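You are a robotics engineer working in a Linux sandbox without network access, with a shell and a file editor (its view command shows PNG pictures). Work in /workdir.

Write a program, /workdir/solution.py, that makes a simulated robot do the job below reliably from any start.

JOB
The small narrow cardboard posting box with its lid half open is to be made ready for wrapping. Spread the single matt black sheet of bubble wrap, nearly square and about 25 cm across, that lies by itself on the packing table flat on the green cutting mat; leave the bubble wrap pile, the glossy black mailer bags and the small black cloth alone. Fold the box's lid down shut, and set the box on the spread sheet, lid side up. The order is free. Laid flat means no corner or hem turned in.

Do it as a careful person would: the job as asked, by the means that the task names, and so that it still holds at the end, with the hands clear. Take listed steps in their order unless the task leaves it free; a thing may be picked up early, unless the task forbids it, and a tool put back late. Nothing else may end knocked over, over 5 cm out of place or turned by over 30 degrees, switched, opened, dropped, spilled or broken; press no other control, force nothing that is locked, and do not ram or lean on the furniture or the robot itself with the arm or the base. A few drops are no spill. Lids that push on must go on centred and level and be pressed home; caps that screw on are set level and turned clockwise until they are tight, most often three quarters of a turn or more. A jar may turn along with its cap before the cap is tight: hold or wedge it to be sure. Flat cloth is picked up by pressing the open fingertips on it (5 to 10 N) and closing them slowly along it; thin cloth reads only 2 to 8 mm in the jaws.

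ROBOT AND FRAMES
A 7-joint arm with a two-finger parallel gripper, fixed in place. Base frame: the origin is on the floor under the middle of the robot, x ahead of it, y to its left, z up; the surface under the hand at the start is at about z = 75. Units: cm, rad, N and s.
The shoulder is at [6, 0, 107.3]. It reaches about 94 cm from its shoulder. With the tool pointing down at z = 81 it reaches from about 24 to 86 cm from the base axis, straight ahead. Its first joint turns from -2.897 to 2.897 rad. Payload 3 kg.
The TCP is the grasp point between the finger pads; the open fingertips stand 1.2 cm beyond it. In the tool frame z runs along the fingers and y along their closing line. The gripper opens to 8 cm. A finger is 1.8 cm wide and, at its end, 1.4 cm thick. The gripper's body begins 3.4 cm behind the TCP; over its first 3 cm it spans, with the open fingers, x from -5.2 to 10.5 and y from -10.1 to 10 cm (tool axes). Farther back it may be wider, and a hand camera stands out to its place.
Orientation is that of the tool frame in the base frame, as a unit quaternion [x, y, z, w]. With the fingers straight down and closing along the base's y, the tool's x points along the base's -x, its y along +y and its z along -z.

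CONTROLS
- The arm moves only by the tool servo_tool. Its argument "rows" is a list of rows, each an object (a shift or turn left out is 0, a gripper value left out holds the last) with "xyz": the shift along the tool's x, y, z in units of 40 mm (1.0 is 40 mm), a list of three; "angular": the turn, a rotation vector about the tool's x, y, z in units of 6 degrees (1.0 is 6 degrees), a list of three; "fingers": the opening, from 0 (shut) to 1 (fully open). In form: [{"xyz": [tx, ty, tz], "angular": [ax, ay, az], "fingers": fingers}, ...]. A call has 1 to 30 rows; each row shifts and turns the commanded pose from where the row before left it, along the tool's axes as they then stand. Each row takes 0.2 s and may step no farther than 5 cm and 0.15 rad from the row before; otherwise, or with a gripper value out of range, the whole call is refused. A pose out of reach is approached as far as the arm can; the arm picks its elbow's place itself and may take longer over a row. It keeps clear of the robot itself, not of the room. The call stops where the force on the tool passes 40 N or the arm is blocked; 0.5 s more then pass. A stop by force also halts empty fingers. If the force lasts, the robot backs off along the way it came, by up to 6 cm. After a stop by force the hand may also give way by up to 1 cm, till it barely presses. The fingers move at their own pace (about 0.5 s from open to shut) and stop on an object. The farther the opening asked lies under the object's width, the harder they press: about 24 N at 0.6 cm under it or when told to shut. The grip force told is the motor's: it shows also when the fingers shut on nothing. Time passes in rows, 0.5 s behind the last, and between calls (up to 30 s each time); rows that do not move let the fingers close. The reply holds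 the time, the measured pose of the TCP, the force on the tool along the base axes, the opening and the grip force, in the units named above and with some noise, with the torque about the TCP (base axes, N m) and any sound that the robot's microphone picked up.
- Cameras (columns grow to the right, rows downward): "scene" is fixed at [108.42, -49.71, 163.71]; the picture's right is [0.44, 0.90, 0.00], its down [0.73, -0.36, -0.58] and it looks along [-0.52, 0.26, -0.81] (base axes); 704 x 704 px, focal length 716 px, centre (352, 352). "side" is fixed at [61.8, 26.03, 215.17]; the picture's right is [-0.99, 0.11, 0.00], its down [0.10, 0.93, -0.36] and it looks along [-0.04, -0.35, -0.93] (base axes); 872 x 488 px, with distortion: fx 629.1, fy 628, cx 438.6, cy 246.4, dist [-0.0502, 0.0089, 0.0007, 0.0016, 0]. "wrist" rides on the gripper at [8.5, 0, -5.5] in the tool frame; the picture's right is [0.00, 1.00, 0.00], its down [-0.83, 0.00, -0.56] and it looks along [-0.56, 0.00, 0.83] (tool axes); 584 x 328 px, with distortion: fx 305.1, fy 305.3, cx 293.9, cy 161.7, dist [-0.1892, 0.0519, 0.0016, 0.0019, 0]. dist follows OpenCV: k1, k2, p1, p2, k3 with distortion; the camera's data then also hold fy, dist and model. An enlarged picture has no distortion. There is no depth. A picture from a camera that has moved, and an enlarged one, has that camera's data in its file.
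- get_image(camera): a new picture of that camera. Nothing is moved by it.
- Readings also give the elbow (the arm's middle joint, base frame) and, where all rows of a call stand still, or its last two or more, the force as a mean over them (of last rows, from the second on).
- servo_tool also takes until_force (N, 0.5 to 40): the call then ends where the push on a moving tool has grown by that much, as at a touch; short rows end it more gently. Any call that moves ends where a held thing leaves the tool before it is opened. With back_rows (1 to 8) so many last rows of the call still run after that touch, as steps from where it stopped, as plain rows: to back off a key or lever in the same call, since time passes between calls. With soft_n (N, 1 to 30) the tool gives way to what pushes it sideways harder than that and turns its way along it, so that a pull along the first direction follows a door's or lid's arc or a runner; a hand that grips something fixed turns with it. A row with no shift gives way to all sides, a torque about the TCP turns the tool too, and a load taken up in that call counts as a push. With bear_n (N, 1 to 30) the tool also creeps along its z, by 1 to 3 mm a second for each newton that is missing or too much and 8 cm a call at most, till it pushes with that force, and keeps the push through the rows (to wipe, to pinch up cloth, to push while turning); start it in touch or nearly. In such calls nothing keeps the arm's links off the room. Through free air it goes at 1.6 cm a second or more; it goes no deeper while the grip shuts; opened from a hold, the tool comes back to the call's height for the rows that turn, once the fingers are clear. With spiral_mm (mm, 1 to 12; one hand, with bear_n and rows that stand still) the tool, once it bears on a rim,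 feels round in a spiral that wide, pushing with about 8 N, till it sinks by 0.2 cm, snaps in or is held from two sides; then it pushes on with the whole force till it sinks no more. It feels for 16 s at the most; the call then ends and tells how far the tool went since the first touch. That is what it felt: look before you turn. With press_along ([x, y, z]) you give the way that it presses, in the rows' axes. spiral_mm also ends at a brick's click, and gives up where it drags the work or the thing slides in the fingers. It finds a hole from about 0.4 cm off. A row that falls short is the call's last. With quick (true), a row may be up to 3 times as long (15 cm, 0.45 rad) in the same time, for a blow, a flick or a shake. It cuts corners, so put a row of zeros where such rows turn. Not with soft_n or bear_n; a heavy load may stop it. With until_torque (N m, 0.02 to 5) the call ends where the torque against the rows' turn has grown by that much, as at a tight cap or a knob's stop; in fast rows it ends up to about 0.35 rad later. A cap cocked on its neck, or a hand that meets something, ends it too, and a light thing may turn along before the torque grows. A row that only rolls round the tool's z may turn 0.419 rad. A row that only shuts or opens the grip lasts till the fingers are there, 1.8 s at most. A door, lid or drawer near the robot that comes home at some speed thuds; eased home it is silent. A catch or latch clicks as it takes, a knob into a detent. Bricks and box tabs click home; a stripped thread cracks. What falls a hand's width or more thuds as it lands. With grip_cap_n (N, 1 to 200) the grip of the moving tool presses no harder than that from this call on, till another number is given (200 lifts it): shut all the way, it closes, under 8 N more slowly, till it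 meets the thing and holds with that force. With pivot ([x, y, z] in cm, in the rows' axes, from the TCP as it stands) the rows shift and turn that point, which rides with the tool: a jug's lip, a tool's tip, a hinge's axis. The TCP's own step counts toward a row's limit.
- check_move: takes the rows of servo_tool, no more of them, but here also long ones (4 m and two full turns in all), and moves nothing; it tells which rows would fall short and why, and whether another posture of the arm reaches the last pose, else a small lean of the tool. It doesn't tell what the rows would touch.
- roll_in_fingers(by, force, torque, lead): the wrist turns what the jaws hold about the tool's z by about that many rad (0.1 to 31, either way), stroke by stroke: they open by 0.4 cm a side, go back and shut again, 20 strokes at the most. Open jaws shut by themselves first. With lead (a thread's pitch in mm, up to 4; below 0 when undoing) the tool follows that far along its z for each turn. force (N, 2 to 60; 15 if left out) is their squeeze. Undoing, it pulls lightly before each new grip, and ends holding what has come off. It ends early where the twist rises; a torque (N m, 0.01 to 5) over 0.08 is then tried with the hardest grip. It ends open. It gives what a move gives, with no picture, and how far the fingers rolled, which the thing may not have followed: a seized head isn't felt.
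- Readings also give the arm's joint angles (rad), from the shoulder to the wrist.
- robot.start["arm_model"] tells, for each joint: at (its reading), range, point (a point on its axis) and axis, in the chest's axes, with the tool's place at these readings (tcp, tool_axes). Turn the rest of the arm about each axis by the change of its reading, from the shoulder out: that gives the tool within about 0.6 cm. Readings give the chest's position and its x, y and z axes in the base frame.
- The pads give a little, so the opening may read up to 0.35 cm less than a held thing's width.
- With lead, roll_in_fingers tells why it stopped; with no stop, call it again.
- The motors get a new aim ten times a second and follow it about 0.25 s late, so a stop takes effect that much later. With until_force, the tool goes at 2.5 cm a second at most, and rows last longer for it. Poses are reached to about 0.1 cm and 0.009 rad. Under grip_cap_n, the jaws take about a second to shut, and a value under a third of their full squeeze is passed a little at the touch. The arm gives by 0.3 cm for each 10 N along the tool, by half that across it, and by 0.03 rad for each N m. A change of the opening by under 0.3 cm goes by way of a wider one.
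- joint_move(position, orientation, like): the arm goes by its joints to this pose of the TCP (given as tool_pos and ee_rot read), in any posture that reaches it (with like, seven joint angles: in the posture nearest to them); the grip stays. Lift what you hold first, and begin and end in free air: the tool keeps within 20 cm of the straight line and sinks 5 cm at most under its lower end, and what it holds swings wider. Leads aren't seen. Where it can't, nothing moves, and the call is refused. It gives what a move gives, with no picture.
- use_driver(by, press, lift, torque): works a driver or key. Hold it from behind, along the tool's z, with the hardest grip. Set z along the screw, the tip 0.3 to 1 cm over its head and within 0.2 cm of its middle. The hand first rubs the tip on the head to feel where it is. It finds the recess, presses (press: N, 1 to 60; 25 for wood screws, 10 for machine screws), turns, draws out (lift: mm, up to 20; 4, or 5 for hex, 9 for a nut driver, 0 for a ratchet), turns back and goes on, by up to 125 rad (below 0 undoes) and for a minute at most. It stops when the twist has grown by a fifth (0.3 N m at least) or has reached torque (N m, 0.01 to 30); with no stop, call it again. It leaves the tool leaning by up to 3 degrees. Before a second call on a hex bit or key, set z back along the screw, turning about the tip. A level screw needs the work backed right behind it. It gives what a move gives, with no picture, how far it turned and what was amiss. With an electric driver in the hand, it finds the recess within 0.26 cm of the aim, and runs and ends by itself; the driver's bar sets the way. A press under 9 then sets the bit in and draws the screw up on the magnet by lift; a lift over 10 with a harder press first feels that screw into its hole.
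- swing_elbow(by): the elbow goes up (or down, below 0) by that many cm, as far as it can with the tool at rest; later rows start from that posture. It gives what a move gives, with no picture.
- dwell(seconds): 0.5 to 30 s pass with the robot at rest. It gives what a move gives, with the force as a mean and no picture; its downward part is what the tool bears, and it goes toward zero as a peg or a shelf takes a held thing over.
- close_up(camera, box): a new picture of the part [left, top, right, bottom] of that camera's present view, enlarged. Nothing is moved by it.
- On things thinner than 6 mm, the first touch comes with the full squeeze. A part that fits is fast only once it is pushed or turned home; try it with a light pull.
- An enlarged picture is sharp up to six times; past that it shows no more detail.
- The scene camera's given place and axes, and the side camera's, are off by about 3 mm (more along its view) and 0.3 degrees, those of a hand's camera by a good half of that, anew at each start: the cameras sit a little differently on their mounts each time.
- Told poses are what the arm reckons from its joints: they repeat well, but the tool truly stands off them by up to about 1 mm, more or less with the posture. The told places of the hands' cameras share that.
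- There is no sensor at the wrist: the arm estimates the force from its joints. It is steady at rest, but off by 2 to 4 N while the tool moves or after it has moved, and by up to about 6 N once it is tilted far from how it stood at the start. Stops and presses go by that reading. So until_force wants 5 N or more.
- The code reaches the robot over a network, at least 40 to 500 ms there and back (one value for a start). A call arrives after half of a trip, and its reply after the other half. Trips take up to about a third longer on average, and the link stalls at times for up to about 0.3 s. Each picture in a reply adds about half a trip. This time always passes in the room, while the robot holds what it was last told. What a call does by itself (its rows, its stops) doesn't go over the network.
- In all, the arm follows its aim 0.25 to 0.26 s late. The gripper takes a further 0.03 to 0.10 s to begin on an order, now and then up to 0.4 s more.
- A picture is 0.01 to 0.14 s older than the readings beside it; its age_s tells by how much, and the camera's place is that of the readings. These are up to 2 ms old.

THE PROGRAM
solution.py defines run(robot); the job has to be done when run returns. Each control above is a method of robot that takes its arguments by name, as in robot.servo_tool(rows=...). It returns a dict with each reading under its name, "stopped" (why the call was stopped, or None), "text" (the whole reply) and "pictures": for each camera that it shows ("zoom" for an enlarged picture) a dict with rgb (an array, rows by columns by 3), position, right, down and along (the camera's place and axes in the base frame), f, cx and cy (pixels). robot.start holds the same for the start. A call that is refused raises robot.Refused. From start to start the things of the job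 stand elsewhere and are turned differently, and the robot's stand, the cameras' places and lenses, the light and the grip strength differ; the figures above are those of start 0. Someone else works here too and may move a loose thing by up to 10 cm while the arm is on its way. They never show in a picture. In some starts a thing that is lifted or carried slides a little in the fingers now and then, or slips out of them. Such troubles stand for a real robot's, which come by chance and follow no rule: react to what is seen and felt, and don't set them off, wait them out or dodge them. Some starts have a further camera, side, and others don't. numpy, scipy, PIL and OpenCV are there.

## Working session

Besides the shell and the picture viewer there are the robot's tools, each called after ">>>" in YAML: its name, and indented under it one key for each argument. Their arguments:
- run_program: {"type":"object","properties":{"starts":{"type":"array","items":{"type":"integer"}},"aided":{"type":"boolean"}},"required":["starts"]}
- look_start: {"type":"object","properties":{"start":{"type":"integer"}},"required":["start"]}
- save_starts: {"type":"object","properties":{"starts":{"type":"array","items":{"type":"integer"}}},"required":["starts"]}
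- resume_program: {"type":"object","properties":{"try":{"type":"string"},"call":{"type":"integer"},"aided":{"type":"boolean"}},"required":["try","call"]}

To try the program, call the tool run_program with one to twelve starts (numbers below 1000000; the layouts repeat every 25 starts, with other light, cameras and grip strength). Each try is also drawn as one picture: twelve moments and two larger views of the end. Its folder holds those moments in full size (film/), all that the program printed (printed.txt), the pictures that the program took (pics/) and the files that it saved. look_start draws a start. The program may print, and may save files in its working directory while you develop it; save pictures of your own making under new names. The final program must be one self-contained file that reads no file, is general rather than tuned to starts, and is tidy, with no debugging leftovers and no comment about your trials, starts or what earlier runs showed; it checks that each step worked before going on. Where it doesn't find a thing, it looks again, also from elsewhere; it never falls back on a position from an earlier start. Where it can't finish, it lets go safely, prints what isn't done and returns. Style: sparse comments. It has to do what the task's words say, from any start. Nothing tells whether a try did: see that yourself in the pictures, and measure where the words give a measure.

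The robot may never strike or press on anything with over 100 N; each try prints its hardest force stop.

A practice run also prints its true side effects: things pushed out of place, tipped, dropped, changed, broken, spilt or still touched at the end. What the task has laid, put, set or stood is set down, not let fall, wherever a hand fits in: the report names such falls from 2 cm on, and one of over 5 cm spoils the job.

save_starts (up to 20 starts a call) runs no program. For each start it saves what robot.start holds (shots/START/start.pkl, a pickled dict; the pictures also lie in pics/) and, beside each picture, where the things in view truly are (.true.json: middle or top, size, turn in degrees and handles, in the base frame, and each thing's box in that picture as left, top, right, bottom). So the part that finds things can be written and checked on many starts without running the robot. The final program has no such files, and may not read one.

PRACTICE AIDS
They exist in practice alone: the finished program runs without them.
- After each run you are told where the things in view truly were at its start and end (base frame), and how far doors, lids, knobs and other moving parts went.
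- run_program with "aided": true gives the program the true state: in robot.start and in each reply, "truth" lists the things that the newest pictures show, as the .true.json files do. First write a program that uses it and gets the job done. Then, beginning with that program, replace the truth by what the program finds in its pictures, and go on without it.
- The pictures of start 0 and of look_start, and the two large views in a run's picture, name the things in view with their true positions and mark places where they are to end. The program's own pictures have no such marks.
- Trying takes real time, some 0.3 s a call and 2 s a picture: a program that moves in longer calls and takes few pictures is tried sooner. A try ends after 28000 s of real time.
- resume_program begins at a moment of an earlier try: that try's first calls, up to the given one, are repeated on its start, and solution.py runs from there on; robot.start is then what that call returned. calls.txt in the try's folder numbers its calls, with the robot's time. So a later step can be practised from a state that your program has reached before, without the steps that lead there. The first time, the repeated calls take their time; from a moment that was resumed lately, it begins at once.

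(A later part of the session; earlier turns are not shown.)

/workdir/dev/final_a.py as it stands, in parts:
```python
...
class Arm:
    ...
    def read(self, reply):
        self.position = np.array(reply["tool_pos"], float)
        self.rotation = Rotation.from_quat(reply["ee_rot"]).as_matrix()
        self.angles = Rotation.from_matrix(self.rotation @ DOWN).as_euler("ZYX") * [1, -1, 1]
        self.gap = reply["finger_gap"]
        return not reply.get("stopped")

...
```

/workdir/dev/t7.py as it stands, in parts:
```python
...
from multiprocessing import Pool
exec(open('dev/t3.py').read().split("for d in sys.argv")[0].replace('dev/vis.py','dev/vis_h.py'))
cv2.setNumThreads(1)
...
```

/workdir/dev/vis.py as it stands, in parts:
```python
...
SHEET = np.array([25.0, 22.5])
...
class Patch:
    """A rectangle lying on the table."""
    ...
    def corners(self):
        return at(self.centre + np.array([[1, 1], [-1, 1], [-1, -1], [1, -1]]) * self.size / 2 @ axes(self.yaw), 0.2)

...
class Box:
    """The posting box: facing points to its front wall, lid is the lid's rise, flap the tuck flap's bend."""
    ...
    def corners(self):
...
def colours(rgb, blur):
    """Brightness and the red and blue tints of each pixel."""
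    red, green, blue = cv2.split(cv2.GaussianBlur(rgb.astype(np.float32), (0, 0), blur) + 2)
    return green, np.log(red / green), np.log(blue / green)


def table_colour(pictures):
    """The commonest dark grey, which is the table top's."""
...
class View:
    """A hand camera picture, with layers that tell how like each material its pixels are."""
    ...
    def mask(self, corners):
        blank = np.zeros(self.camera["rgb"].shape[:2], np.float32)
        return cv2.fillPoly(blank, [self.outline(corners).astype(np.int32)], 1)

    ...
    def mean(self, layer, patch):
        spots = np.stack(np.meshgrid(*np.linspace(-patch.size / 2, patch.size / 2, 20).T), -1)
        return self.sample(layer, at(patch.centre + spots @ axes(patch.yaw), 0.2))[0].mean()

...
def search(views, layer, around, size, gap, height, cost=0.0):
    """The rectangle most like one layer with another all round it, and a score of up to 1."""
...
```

View /workdir/pics/f70.png

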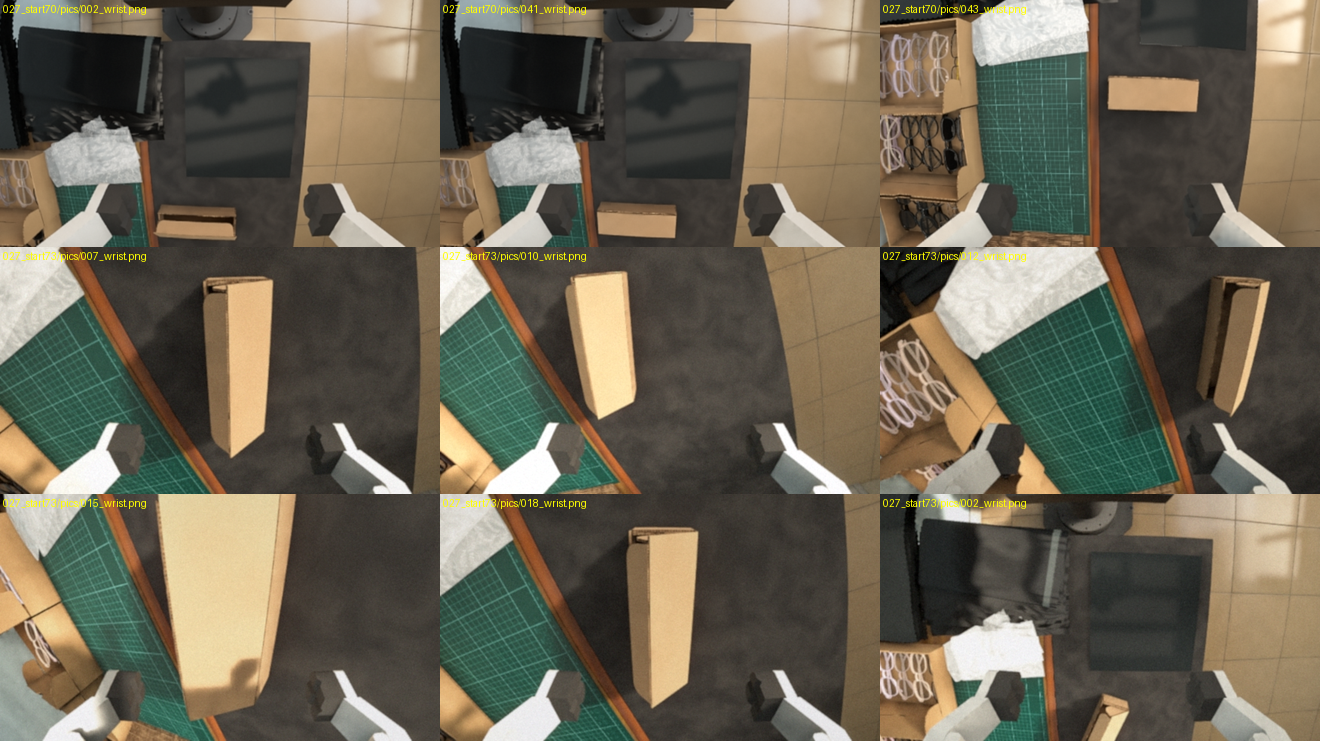

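```bash
cd /workdir && cat > dev/ld.py <<'E'
import json, glob, numpy as np
from PIL import Image
def load(f):
    p = json.load(open(f[:-4] + '.json'))
    for k in ('position', 'right', 'down', 'along'): p[k] = np.array(p[k], float)
    p['rgb'] = np.array(Image.open(f).convert('RGB'))
    return p
def fingers(p, gap=8.0):
    y = p['right'] / np.linalg.norm(p['right']); x = -0.83 * p['down'] - 0.56 * p['along']; x /= np.linalg.norm(x); z = np.cross(x, y)
    R = np.column_stack([x, y, z]); pos = p['position'] - R @ np.array([8.5, 0, -5.5])
    f = np.array([[a, gap / 2 + b, c] for a in (-1.15, 1.15) for b, c in ((-0.3, 1.3), (1.4, 1.3), (-0.3, -3.4), (2.6, -3.4))])
    return [pos + f * [1, s, 1] @ R.T for s in (-1, 1)]
def wrist(d):
    return [f for f in sorted(glob.glob(d + '/pics/*_wrist.png'), key=lambda f: int(f.split('/')[-1].split('_')[0])) if '/000_' not in f]
E
cat > dev/t9.py <<'E'
exec(open('dev/vis.py').read()); exec(open('dev/ld.py').read())
rows = []
for s, picks, layer in ((70, [0], 'sheet'), (73, [5], 'card')):
    fs = wrist(f'runs/027_start{s}'); P = [load(f) for f in fs[:8]]
    grey = table_colour(P[:2]); print(s, np.round(grey, 3))
    for i in picks:
        v = View(P[i], fingers(P[i]), grey)
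        level, red, blue = colours(P[i]['rgb'], 1.2); level, red, blue = level / grey[0], red - grey[1], blue - grey[2]
        g = lambda a: np.repeat((np.clip(a, 0, 1) * 255).astype(np.uint8)[..., None], 3, -1)
        if s == 70:
            rows.append(np.hstack([g(v.layers[layer]), g(0.5 + (blue - red) * 4), g(0.5 - red * 6)]))
            print(search([v], "sheet", "bare", SHEET - 1, 1, 0.2))
            for y, x in ((150, 320), (120, 290), (200, 330), (260, 340), (65, 300), (150, 398)): print((y, x), P[i]['rgb'][y, x], *[round(float(a[y-3:y+3, x-3:x+3].mean()), 3) for a in (level, red, blue)])
        else:
            rows.append(np.hstack([g(v.layers[layer]), g((red - blue) * 1.5), g(0.3 + red * 3)]))
            for y, x in ((30, 290), (120, 290), (200, 290), (260, 300), (100, 480)): print((y, x), P[i]['rgb'][y, x], *[round(float(a[y-3:y+3, x-3:x+3].mean()), 3) for a in (level, red, blue)])
Image.fromarray(np.vstack(rows)).resize((1314, 492)).save('pics/l70.png')
E
python dev/t9.py
```

```text
70 [50.935  0.081 -0.092]
(Patch(centre=array([43. ,  9.5]), yaw=np.float64(-1.5707963267948966), size=array([24. , 21.5])), np.float64(0.32783663272857666))
(150, 320) [65 64 61] 1.308 -0.082 0.038
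(120, 290) [35 39 39] 0.804 -0.183 0.096
(200, 330) [60 60 57] 1.225 -0.084 0.038
(260, 340) [62 57 53] 1.15 -0.005 0.012
(65, 300) [56 54 53] 1.138 -0.045 0.059
(150, 398) [65 61 56] 1.247 -0.017 0.019
73 [ 7.1551e+01  6.8000e-02 -9.8000e-02]
(30, 290) [227 206 156] 2.899 0.04 -0.173
(120, 290) [239 216 163] 2.977 0.046 -0.176
(200, 290) [238 218 167] 3.048 0.027 -0.166
(260, 300) [153 121  85] 1.761 0.169 -0.249
(100, 480) [61 57 51] 0.799 0.015 0.002
```

View /workdir/pics/l70.png

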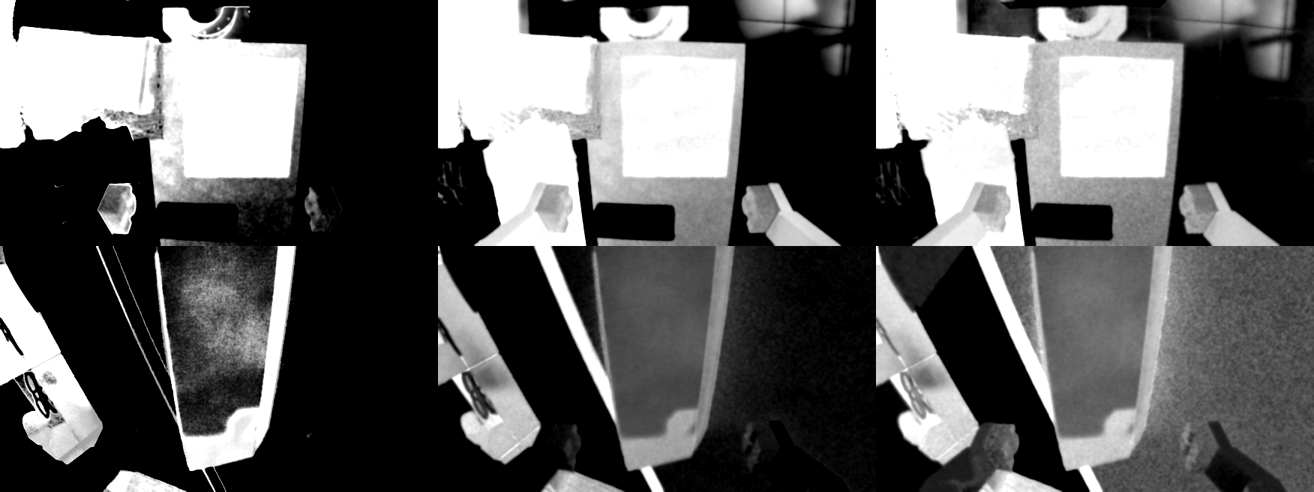

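```bash
cd /workdir
cat > dev/ds.py <<'E'
# dataset of untouched-scene pictures per start: dict start -> dict(survey, box, sheet pictures, truth)
import re, pickle, os
def truth(start):
    s = start % 25; T = {}
    for f in glob.glob(f'shots/{s}/pics/*.true.json'):
        j = json.load(open(f)); j = j if isinstance(j, list) else j.get('things', j)
        for t in j: T.setdefault(t['name'], t)
    return T
def runs():
    out = {}
    for d in sorted(glob.glob('runs/0*_start*')):
        n, s = map(int, re.match(r'runs/(\d+)_start(\d+)', d).groups())
        if n >= 15 and n not in (16, 25) and len(wrist(d)) >= 6: out[s] = d
    return out
E
python - <<'E'
exec(open('dev/vis.py').read()); exec(open('dev/ld.py').read()); exec(open('dev/ds.py').read())
R=runs(); print(len(R), sorted(R))
T=truth(70); print({k:v for k,v in T.items() if k in('posting box','bubble wrap sheet','posting box lid')})
rows=[]
for s,d in sorted(R.items()):
    fs=wrist(d); P=[load(f) for f in fs[:2]]; grey=table_colour(P); T=truth(s)
    c=np.array(T['bubble wrap sheet']['centre'][:2]) if 'bubble wrap sheet' in T else None
    if c is None: print(s,'no truth'); continue
    v=View(P[0],fingers(P[0]),grey)
    level,red,blue=colours(P[0]['rgb'],3); level,red,blue=level/grey[0],red-grey[1],blue-grey[2]
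    ins=v.mask(Patch(c,-0.02,SHEET-2).corners())>0
    ring=(v.mask(Patch(c,-0.02,SHEET+5).corners())>0)&(v.mask(Patch(c,-0.02,SHEET+2).corners())==0)&(v.layers['dark']>.9)&(level>.6)
    ring&=cv2.erode((v.layers['dark']>.9).astype(np.uint8),np.ones((9,9)))>0
    o=[]
    for k in (-1,0,0.4,0.7,1.0):
        t=-(red+k*blue); a=np.percentile(t[ins],[10,50]); b=np.percentile(t[ring],[50,90]); o.append([a[0],a[1],b[0],b[1]])
    rows.append((s,o))
A=np.array([o for _,o in rows]); S=[s for s,_ in rows]
for i,k in enumerate((-1,0,.4,.7,1)):
    print('k',k,'in p10 min',np.sort(A[:,i,0])[:3].round(3),'in p50',A[:,i,1].min().round(3),np.median(A[:,i,1]).round(3),'ring p50',A[:,i,2].min().round(3),A[:,i,2].max().round(3),'ring p90 max',np.sort(A[:,i,3])[-3:].round(3),[S[j] for j in np.argsort(A[:,i,3])[-3:]],'gap',np.sort(A[:,i,0]-A[:,i,3])[:3].round(3))
E
```

```text
48 [1, 2, 3, 4, 5, 6, 7, 8, 9, 10, 12, 13, 15, 16, 17, 18, 44, 45, 47, 49, 50, 51, 52, 53, 54, 55, 56, 57, 58, 60, 61, 62, 63, 64, 65, 66, 68, 69, 70, 71, 72, 73, 74, 75, 77, 79, 84, 92]
{'bubble wrap sheet': {'name': 'bubble wrap sheet', 'centre': [41.0, 11.0, 75.2], 'corners': [[28.3, 0.0, 75.2], [53.3, -0.5, 75.2], [53.7, 22.0, 75.2], [28.7, 22.5, 75.2]], 'top_z': 75.2, 'own_corners': [[53.7, 22.0, 75.2], [28.7, 22.5, 75.2], [28.3, 0.0, 75.2], [53.3, -0.5, 75.2]], 'lies_open': 1.0, 'box': [43, -25, 275, 106]}, 'posting box lid': {'name': 'posting box lid', 'centre': [64.8, 1.6, 80.7], 'moves': 'turns', 'axis': [-0.03, -1.0, 0.0], 'pivot': [66.8, 1.6, 78.7], 'now': 45.6, 'shut_open': [90.0, 0.0], 'box': [35, 199, 181, 211]}, 'posting box': {'name': 'posting box', 'centre': [63.9, 1.7, 75.1], 'size': [5.9, 16.8, 0.2], 'yaw': 178.0, 'tilt': 0, 'foot_top_z': [75.0, 75.2], 'box': [74, 154, 181, 191]}}
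k -1 in p10 min [0.017 0.03  0.032] in p50 0.07 0.111 ring p50 -0.012 0.082 ring p90 max [0.026 0.027 0.1  ] [75, 3, 70] gap [0.01  0.011 0.017]
k 0 in p10 min [0.017 0.03  0.031] in p50 0.055 0.084 ring p50 -0.009 0.041 ring p90 max [0.013 0.013 0.048] [3, 75, 70] gap [0.013 0.023 0.023]
k 0.4 in p10 min [0.017 0.03  0.031] in p50 0.049 0.073 ring p50 -0.009 0.022 ring p90 max [0.009 0.01  0.027] [75, 13, 70] gap [0.013 0.024 0.025]
k 0.7 in p10 min [0.018 0.029 0.029] in p50 0.044 0.066 ring p50 -0.008 0.008 ring p90 max [0.009 0.009 0.014] [73, 50, 70] gap [0.013 0.023 0.023]
k 1 in p10 min [0.017 0.024 0.028] in p50 0.039 0.058 ring p50 -0.008 -0.0 ring p90 max [0.009 0.009 0.01 ] [50, 73, 65] gap [0.012 0.018 0.021]
```

>>> save_starts:
  starts: [100,101,102,103,104,105,106,107,108,109,110,111,112,113,114,115,116,117,118,119]

```text
shots/100: start.pkl, pics/000_scene.true.json, pics/000_wrist.true.json, pics/000_side.true.json
shots/101: start.pkl, pics/000_scene.true.json, pics/000_wrist.true.json, pics/000_side.true.json
shots/102: start.pkl, pics/000_scene.true.json, pics/000_wrist.true.json, pics/000_side.true.json
shots/103: start.pkl, pics/000_scene.true.json, pics/000_wrist.true.json, pics/000_side.true.json
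shots/104: start.pkl, pics/000_scene.true.json, pics/000_wrist.true.json, pics/000_side.true.json
shots/105: start.pkl, pics/000_scene.true.json, pics/000_wrist.true.json, pics/000_side.true.json
shots/106: start.pkl, pics/000_scene.true.json, pics/000_wrist.true.json, pics/000_side.true.json
shots/107: start.pkl, pics/000_scene.true.json, pics/000_wrist.true.json, pics/000_side.true.json
shots/108: start.pkl, pics/000_scene.true.json, pics/000_wrist.true.json, pics/000_side.true.json
shots/109: start.pkl, pics/000_scene.true.json, pics/000_wrist.true.json, pics/000_side.true.json
shots/110: start.pkl, pics/000_scene.true.json, pics/000_wrist.true.json, pics/000_side.true.json
shots/111: start.pkl, pics/000_scene.true.json, pics/000_wrist.true.json, pics/000_side.true.json
shots/112: start.pkl, pics/000_scene.true.json, pics/000_wrist.true.json, pics/000_side.true.json
shots/113: start.pkl, pics/000_scene.true.json, pics/000_wrist.true.json, pics/000_side.true.json
shots/114: start.pkl, pics/000_scene.true.json, pics/000_wrist.true.json, pics/000_side.true.json
shots/115: start.pkl, pics/000_scene.true.json, pics/000_wrist.true.json, pics/000_side.true.json
shots/116: start.pkl, pics/000_scene.true.json, pics/000_wrist.true.json, pics/000_side.true.json
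shots/117: start.pkl, pics/000_scene.true.json, pics/000_wrist.true.json, pics/000_side.true.json
shots/118: start.pkl, pics/000_scene.true.json, pics/000_wrist.true.json, pics/000_side.true.json
shots/119: start.pkl, pics/000_scene.true.json, pics/000_wrist.true.json, pics/000_side.true.json
```

```bash
cd /workdir && cat >> dev/ds.py <<'E'
def true_box(start):
    T = truth(start)
    if 'posting box lid' not in T: return None
    l = T['posting box lid']; d = np.array(l['axis'][:2]); p = np.array(l['pivot'][:2]); c = np.array(l['centre'][:2])
    f = np.array([-d[1], d[0]]); f = f * np.sign(f @ (c - p)) / np.linalg.norm(f)
    return Box(p + 2.9 * f, np.arctan2(f[1], f[0]), np.radians(44.4), np.pi / 2, 0)
E
python - <<'E'
exec(open('dev/vis.py').read()); exec(open('dev/ld.py').read()); exec(open('dev/ds.py').read())
R=runs(); C=[];W=[]; per=[]
for s,d in sorted(R.items()):
    b=true_box(s)
    if b is None or d[5:8] in('023','026'): continue
    P=[load(f) for f in wrist(d)[:6]]; grey=table_colour(P[:2]); o=[]
    for p in P[2:6]:
        v=View(p,fingers(p),grey); g,red,blue=colours(p['rgb'],1.2)
        m=cv2.erode(v.mask(b.corners())*v.seen,np.ones((17,17)))>0
        if m.sum()<100: continue
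        a=np.column_stack([g[m],red[m]-grey[1],blue[m]-grey[2],g[m]/grey[0],np.full(m.sum(),s)]); C.append(a[np.random.choice(len(a),1500)])
        o.append(v.layers['card'][m].mean())
    per.append((round(min(o),2),s,round(grey[0]),round(grey[1]-grey[2],2),round(np.percentile(np.vstack(C[-4:])[:,0],90))))
    p=P[1]; v=View(p,fingers(p),grey); g,red,blue=colours(p['rgb'],1.2); c=np.array(truth(s)['bubble wrap sheet']['centre'][:2])+[10,-33]
    m=v.mask(Patch(c,0,np.array([6,14])).corners())>0
    a=np.column_stack([g[m],red[m]-grey[1],blue[m]-grey[2]]); W.append(a[np.random.choice(len(a),600)]) if len(a) else 0
print(sorted(per)[:8]); print('brightest',sorted(per,key=lambda x:-x[4])[:6]); print('grey level',min(p[2] for p in per),max(p[2] for p in per),'tint',min(p[3] for p in per),max(p[3] for p in per))
C=np.vstack(C);W=np.vstack(W)
for lo in range(40,256,20):
    k=(C[:,0]>=lo)&(C[:,0]<lo+20); w=(W[:,0]>=lo)&(W[:,0]<lo+20)
    if k.sum()>50: print(lo,k.sum(),'card r-b',np.percentile(C[k,1]-C[k,2],[2,50,98]).round(2),'r',np.percentile(C[k,1],[2,50,98]).round(2),'| white',w.sum(),np.percentile(W[w,1]-W[w,2],[2,50,98]).round(2) if w.sum()>30 else '')
E
```

```text
[(np.float32(0.41), 73, 72, 0.17, 228), (np.float32(0.82), 79, 59, 0.12, 125), (np.float32(0.84), 58, 57, 0.15, 128), (np.float32(0.85), 75, 51, 0.14, 127), (np.float32(0.86), 6, 64, -0.03, 158), (np.float32(0.86), 70, 51, 0.17, 157), (np.float32(0.87), 65, 52, 0.05, 139), (np.float32(0.88), 60, 67, 0.03, 153)]
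brightest [(np.float32(0.41), 73, 72, 0.17, 228), (np.float32(0.95), 5, 75, -0.0, 197), (np.float32(0.92), 63, 74, 0.07, 184), (np.float32(0.96), 53, 60, -0.03, 181), (np.float32(0.92), 71, 67, -0.15, 176), (np.float32(0.9), 64, 69, 0.04, 169)]
grey level 44 75 tint -0.15 0.21
40 4817 card r-b [0.29 0.48 0.65] r [0.09 0.2  0.27] | white 0 
60 4687 card r-b [0.32 0.41 0.53] r [0.13 0.17 0.22] | white 0 
80 21751 card r-b [0.32 0.42 0.45] r [0.13 0.17 0.19] | white 0 
100 66087 card r-b [0.32 0.41 0.45] r [0.13 0.17 0.19] | white 0 
120 76252 card r-b [0.32 0.4  0.45] r [0.12 0.16 0.19] | white 0 
140 58941 card r-b [0.32 0.39 0.43] r [0.12 0.15 0.18] | white 0 
160 13307 card r-b [0.31 0.38 0.41] r [0.12 0.15 0.17] | white 242 [-0.17 -0.13 -0.05]
180 4969 card r-b [0.33 0.36 0.4 ] r [0.12 0.15 0.17] | white 2710 [-0.17 -0.09 -0.04]
200 1430 card r-b [0.17 0.21 0.36] r [0.02 0.04 0.15] | white 6710 [-0.15 -0.07 -0.02]
220 1251 card r-b [0.18 0.23 0.26] r [0.02 0.05 0.07] | white 6712 [-0.11 -0.07 -0.02]
```

>>> save_starts:
  starts: [120,121,122,123,124,125,126,127,128,129,130,131,132,133,134,135,136,137,138,139]

```text
shots/120: start.pkl, pics/000_scene.true.json, pics/000_wrist.true.json, pics/000_side.true.json
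shots/121: start.pkl, pics/000_scene.true.json, pics/000_wrist.true.json, pics/000_side.true.json
shots/122: start.pkl, pics/000_scene.true.json, pics/000_wrist.true.json, pics/000_side.true.json
shots/123: start.pkl, pics/000_scene.true.json, pics/000_wrist.true.json, pics/000_side.true.json
shots/124: start.pkl, pics/000_scene.true.json, pics/000_wrist.true.json, pics/000_side.true.json
shots/125: start.pkl, pics/000_scene.true.json, pics/000_wrist.true.json, pics/000_side.true.json
shots/126: start.pkl, pics/000_scene.true.json, pics/000_wrist.true.json, pics/000_side.true.json
shots/127: start.pkl, pics/000_scene.true.json, pics/000_wrist.true.json, pics/000_side.true.json
shots/128: start.pkl, pics/000_scene.true.json, pics/000_wrist.true.json, pics/000_side.true.json
shots/129: start.pkl, pics/000_scene.true.json, pics/000_wrist.true.json, pics/000_side.true.json
shots/130: start.pkl, pics/000_scene.true.json, pics/000_wrist.true.json, pics/000_side.true.json
shots/131: start.pkl, pics/000_scene.true.json, pics/000_wrist.true.json, pics/000_side.true.json
shots/132: start.pkl, pics/000_scene.true.json, pics/000_wrist.true.json, pics/000_side.true.json
shots/133: start.pkl, pics/000_scene.true.json, pics/000_wrist.true.json, pics/000_side.true.json
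shots/134: start.pkl, pics/000_scene.true.json, pics/000_wrist.true.json, pics/000_side.true.json
shots/135: start.pkl, pics/000_scene.true.json, pics/000_wrist.true.json, pics/000_side.true.json
shots/136: start.pkl, pics/000_scene.true.json, pics/000_wrist.true.json, pics/000_side.true.json
shots/137: start.pkl, pics/000_scene.true.json, pics/000_wrist.true.json, pics/000_side.true.json
shots/138: start.pkl, pics/000_scene.true.json, pics/000_wrist.true.json, pics/000_side.true.json
shots/139: start.pkl, pics/000_scene.true.json, pics/000_wrist.true.json, pics/000_side.true.json
```

>>> save_starts:
  starts: [140,141,142,143,144,145,146,147,148,149,150,151,152,153,154,155,156,157,158,159]

```text
shots/140: start.pkl, pics/000_scene.true.json, pics/000_wrist.true.json, pics/000_side.true.json
shots/141: start.pkl, pics/000_scene.true.json, pics/000_wrist.true.json, pics/000_side.true.json
shots/142: start.pkl, pics/000_scene.true.json, pics/000_wrist.true.json, pics/000_side.true.json
shots/143: start.pkl, pics/000_scene.true.json, pics/000_wrist.true.json, pics/000_side.true.json
shots/144: start.pkl, pics/000_scene.true.json, pics/000_wrist.true.json, pics/000_side.true.json
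shots/145: start.pkl, pics/000_scene.true.json, pics/000_wrist.true.json, pics/000_side.true.json
shots/146: start.pkl, pics/000_scene.true.json, pics/000_wrist.true.json, pics/000_side.true.json
shots/147: start.pkl, pics/000_scene.true.json, pics/000_wrist.true.json, pics/000_side.true.json
shots/148: start.pkl, pics/000_scene.true.json, pics/000_wrist.true.json, pics/000_side.true.json
shots/149: start.pkl, pics/000_scene.true.json, pics/000_wrist.true.json, pics/000_side.true.json
shots/150: start.pkl, pics/000_scene.true.json, pics/000_wrist.true.json, pics/000_side.true.json
shots/151: start.pkl, pics/000_scene.true.json, pics/000_wrist.true.json, pics/000_side.true.json
shots/152: start.pkl, pics/000_scene.true.json, pics/000_wrist.true.json, pics/000_side.true.json
shots/153: start.pkl, pics/000_scene.true.json, pics/000_wrist.true.json, pics/000_side.true.json
shots/154: start.pkl, pics/000_scene.true.json, pics/000_wrist.true.json, pics/000_side.true.json
shots/155: start.pkl, pics/000_scene.true.json, pics/000_wrist.true.json, pics/000_side.true.json
shots/156: start.pkl, pics/000_scene.true.json, pics/000_wrist.true.json, pics/000_side.true.json
shots/157: start.pkl, pics/000_scene.true.json, pics/000_wrist.true.json, pics/000_side.true.json
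shots/158: start.pkl, pics/000_scene.true.json, pics/000_wrist.true.json, pics/000_side.true.json
shots/159: start.pkl, pics/000_scene.true.json, pics/000_wrist.true.json, pics/000_side.true.json
```

>>> save_starts:
  starts: [160,161,162,163,164,165,166,167,168,169,170,171,172,173,174,175,176,177,178,179]

```text
shots/160: start.pkl, pics/000_scene.true.json, pics/000_wrist.true.json, pics/000_side.true.json
shots/161: start.pkl, pics/000_scene.true.json, pics/000_wrist.true.json, pics/000_side.true.json
shots/162: start.pkl, pics/000_scene.true.json, pics/000_wrist.true.json, pics/000_side.true.json
shots/163: start.pkl, pics/000_scene.true.json, pics/000_wrist.true.json, pics/000_side.true.json
shots/164: start.pkl, pics/000_scene.true.json, pics/000_wrist.true.json, pics/000_side.true.json
shots/165: start.pkl, pics/000_scene.true.json, pics/000_wrist.true.json, pics/000_side.true.json
shots/166: start.pkl, pics/000_scene.true.json, pics/000_wrist.true.json, pics/000_side.true.json
shots/167: start.pkl, pics/000_scene.true.json, pics/000_wrist.true.json, pics/000_side.true.json
shots/168: start.pkl, pics/000_scene.true.json, pics/000_wrist.true.json, pics/000_side.true.json
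shots/169: start.pkl, pics/000_scene.true.json, pics/000_wrist.true.json, pics/000_side.true.json
shots/170: start.pkl, pics/000_scene.true.json, pics/000_wrist.true.json, pics/000_side.true.json
shots/171: start.pkl, pics/000_scene.true.json, pics/000_wrist.true.json, pics/000_side.true.json
shots/172: start.pkl, pics/000_scene.true.json, pics/000_wrist.true.json, pics/000_side.true.json
shots/173: start.pkl, pics/000_scene.true.json, pics/000_wrist.true.json, pics/000_side.true.json
shots/174: start.pkl, pics/000_scene.true.json, pics/000_wrist.true.json, pics/000_side.true.json
shots/175: start.pkl, pics/000_scene.true.json, pics/000_wrist.true.json, pics/000_side.true.json
shots/176: start.pkl, pics/000_scene.true.json, pics/000_wrist.true.json, pics/000_side.true.json
shots/177: start.pkl, pics/000_scene.true.json, pics/000_wrist.true.json, pics/000_side.true.json
shots/178: start.pkl, pics/000_scene.true.json, pics/000_wrist.true.json, pics/000_side.true.json
shots/179: start.pkl, pics/000_scene.true.json, pics/000_wrist.true.json, pics/000_side.true.json
```

>>> save_starts:
  starts: [180,181,182,183,184,185,186,187,188,189,190,191,192,193,194,195,196,197,198,199]

```text
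shots/180: start.pkl, pics/000_scene.true.json, pics/000_wrist.true.json, pics/000_side.true.json
shots/181: start.pkl, pics/000_scene.true.json, pics/000_wrist.true.json, pics/000_side.true.json
shots/182: start.pkl, pics/000_scene.true.json, pics/000_wrist.true.json, pics/000_side.true.json
shots/183: start.pkl, pics/000_scene.true.json, pics/000_wrist.true.json, pics/000_side.true.json
shots/184: start.pkl, pics/000_scene.true.json, pics/000_wrist.true.json, pics/000_side.true.json
shots/185: start.pkl, pics/000_scene.true.json, pics/000_wrist.true.json, pics/000_side.true.json
shots/186: start.pkl, pics/000_scene.true.json, pics/000_wrist.true.json, pics/000_side.true.json
shots/187: start.pkl, pics/000_scene.true.json, pics/000_wrist.true.json, pics/000_side.true.json
shots/188: start.pkl, pics/000_scene.true.json, pics/000_wrist.true.json, pics/000_side.true.json
shots/189: start.pkl, pics/000_scene.true.json, pics/000_wrist.true.json, pics/000_side.true.json
shots/190: start.pkl, pics/000_scene.true.json, pics/000_wrist.true.json, pics/000_side.true.json
shots/191: start.pkl, pics/000_scene.true.json, pics/000_wrist.true.json, pics/000_side.true.json
shots/192: start.pkl, pics/000_scene.true.json, pics/000_wrist.true.json, pics/000_side.true.json
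shots/193: start.pkl, pics/000_scene.true.json, pics/000_wrist.true.json, pics/000_side.true.json
shots/194: start.pkl, pics/000_scene.true.json, pics/000_wrist.true.json, pics/000_side.true.json
shots/195: start.pkl, pics/000_scene.true.json, pics/000_wrist.true.json, pics/000_side.true.json
shots/196: start.pkl, pics/000_scene.true.json, pics/000_wrist.true.json, pics/000_side.true.json
shots/197: start.pkl, pics/000_scene.true.json, pics/000_wrist.true.json, pics/000_side.true.json
shots/198: start.pkl, pics/000_scene.true.json, pics/000_wrist.true.json, pics/000_side.true.json
shots/199: start.pkl, pics/000_scene.true.json, pics/000_wrist.true.json, pics/000_side.true.json
```

```bash
cd /workdir && cat > dev/screen.py <<'E'
exec(open('dev/vis_v2.py').read()); exec(open('dev/ld.py').read()); exec(open('dev/ds.py').read())
out=[]
for s,d in [(s,f'shots/{s}') for s in list(range(40))+list(range(100,200))]+[(70,'runs/027_start70'),(73,'runs/027_start73')]:
    p=load(d+'/pics/000_scene.png'); w=load(d+'/pics/000_wrist.png'); T=truth(s)
    v=View(p,[np.array([[0,0,0],[0,0,1.],[0,1,0]])],[50,0,0]); g,red,blue=colours(p['rgb'],2.5)
    y=T['bubble wrap sheet']['centre'][1] if 'bubble wrap sheet' in T else 11
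    b=true_box(s)
    m=v.mask(Patch(np.array([58,y+0.5]),0,np.array([62,27])).corners())*(1-v.mask(Patch(np.array([41,y]),0,SHEET+3).corners()))
    mb=v.mask(b.corners()) if b else 0*m
    m=(m>0)&(cv2.dilate(mb,np.ones((25,25)))==0); mb=cv2.erode(mb,np.ones((5,5)))>0
    L=np.percentile(g[m],[5,50,95]); t=np.percentile((red-blue)[m],[5,50,95])
    ms=v.mask(Patch(np.array([41,y]),0,SHEET-2).corners())>0
    out.append((s,L[1],L[2]/L[0],t[2]-t[0],t[1],np.percentile(g[mb],90)/L[1] if mb.any() else 0,np.percentile(g[ms],90)/L[1],np.median(w['rgb'][...,1]),np.median(np.log((w['rgb'][...,0]+2.)/(w['rgb'][...,2]+2.)))))
A=np.array(out); np.save('pics/screen.npy',A)
for j,n in enumerate(['level','range','tintrange','tint','box/table','sheet/table','wristlevel','wristtint'],1):
    o=np.argsort(A[:,j]); f=lambda k:' '.join('%d:%.2f'%(A[i,0],A[i,j]) for i in k)
    print(n,'| low',f(o[:3]),'| med %.2f'%np.median(A[:,j]),'| high',f(o[::-1][:7]),'| 70/73',A[-2:,j].round(2))
E
python dev/screen.py
```

```text
level | low 176:41.08 131:42.61 168:43.15 | med 59.08 | high 73:87.23 102:84.33 128:84.11 150:81.32 116:79.62 135:78.05 27:75.58 | 70/73 [69.02 87.23]
range | low 141:1.18 12:1.18 178:1.18 | med 1.25 | high 38:3.14 104:2.85 194:2.77 129:2.41 171:2.29 122:2.20 39:2.11 | 70/73 [1.25 1.21]
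tintrange | low 156:0.02 15:0.02 178:0.02 | med 0.03 | high 39:0.31 194:0.28 127:0.26 162:0.23 122:0.23 38:0.21 128:0.19 | 70/73 [0.04 0.05]
tint | low 135:-0.11 105:-0.10 180:-0.10 | med 0.05 | high 103:0.27 73:0.23 70:0.23 17:0.21 30:0.19 131:0.18 176:0.18 | 70/73 [0.23 0.23]
box/table | low 150:1.81 121:2.06 163:2.06 | med 2.47 | high 22:3.66 117:3.40 108:3.30 32:3.28 157:3.13 166:3.09 1:2.98 | 70/73 [2.15 2.84]
sheet/table | low 16:0.66 20:0.68 100:0.68 | med 0.84 | high 4:1.30 146:1.23 26:1.22 192:1.21 122:1.21 0:1.20 170:1.18 | 70/73 [0.81 0.89]
wristlevel | low 112:51.00 116:51.00 132:51.00 | med 75.00 | high 155:137.00 9:124.00 5:123.00 12:110.00 120:109.00 180:107.00 125:106.00 | 70/73 [79. 75.]
wristtint | low 102:-0.30 182:-0.22 146:-0.16 | med 0.03 | high 104:0.47 172:0.38 125:0.36 33:0.35 20:0.29 155:0.27 8:0.18 | 70/73 [0.06 0.06]
```

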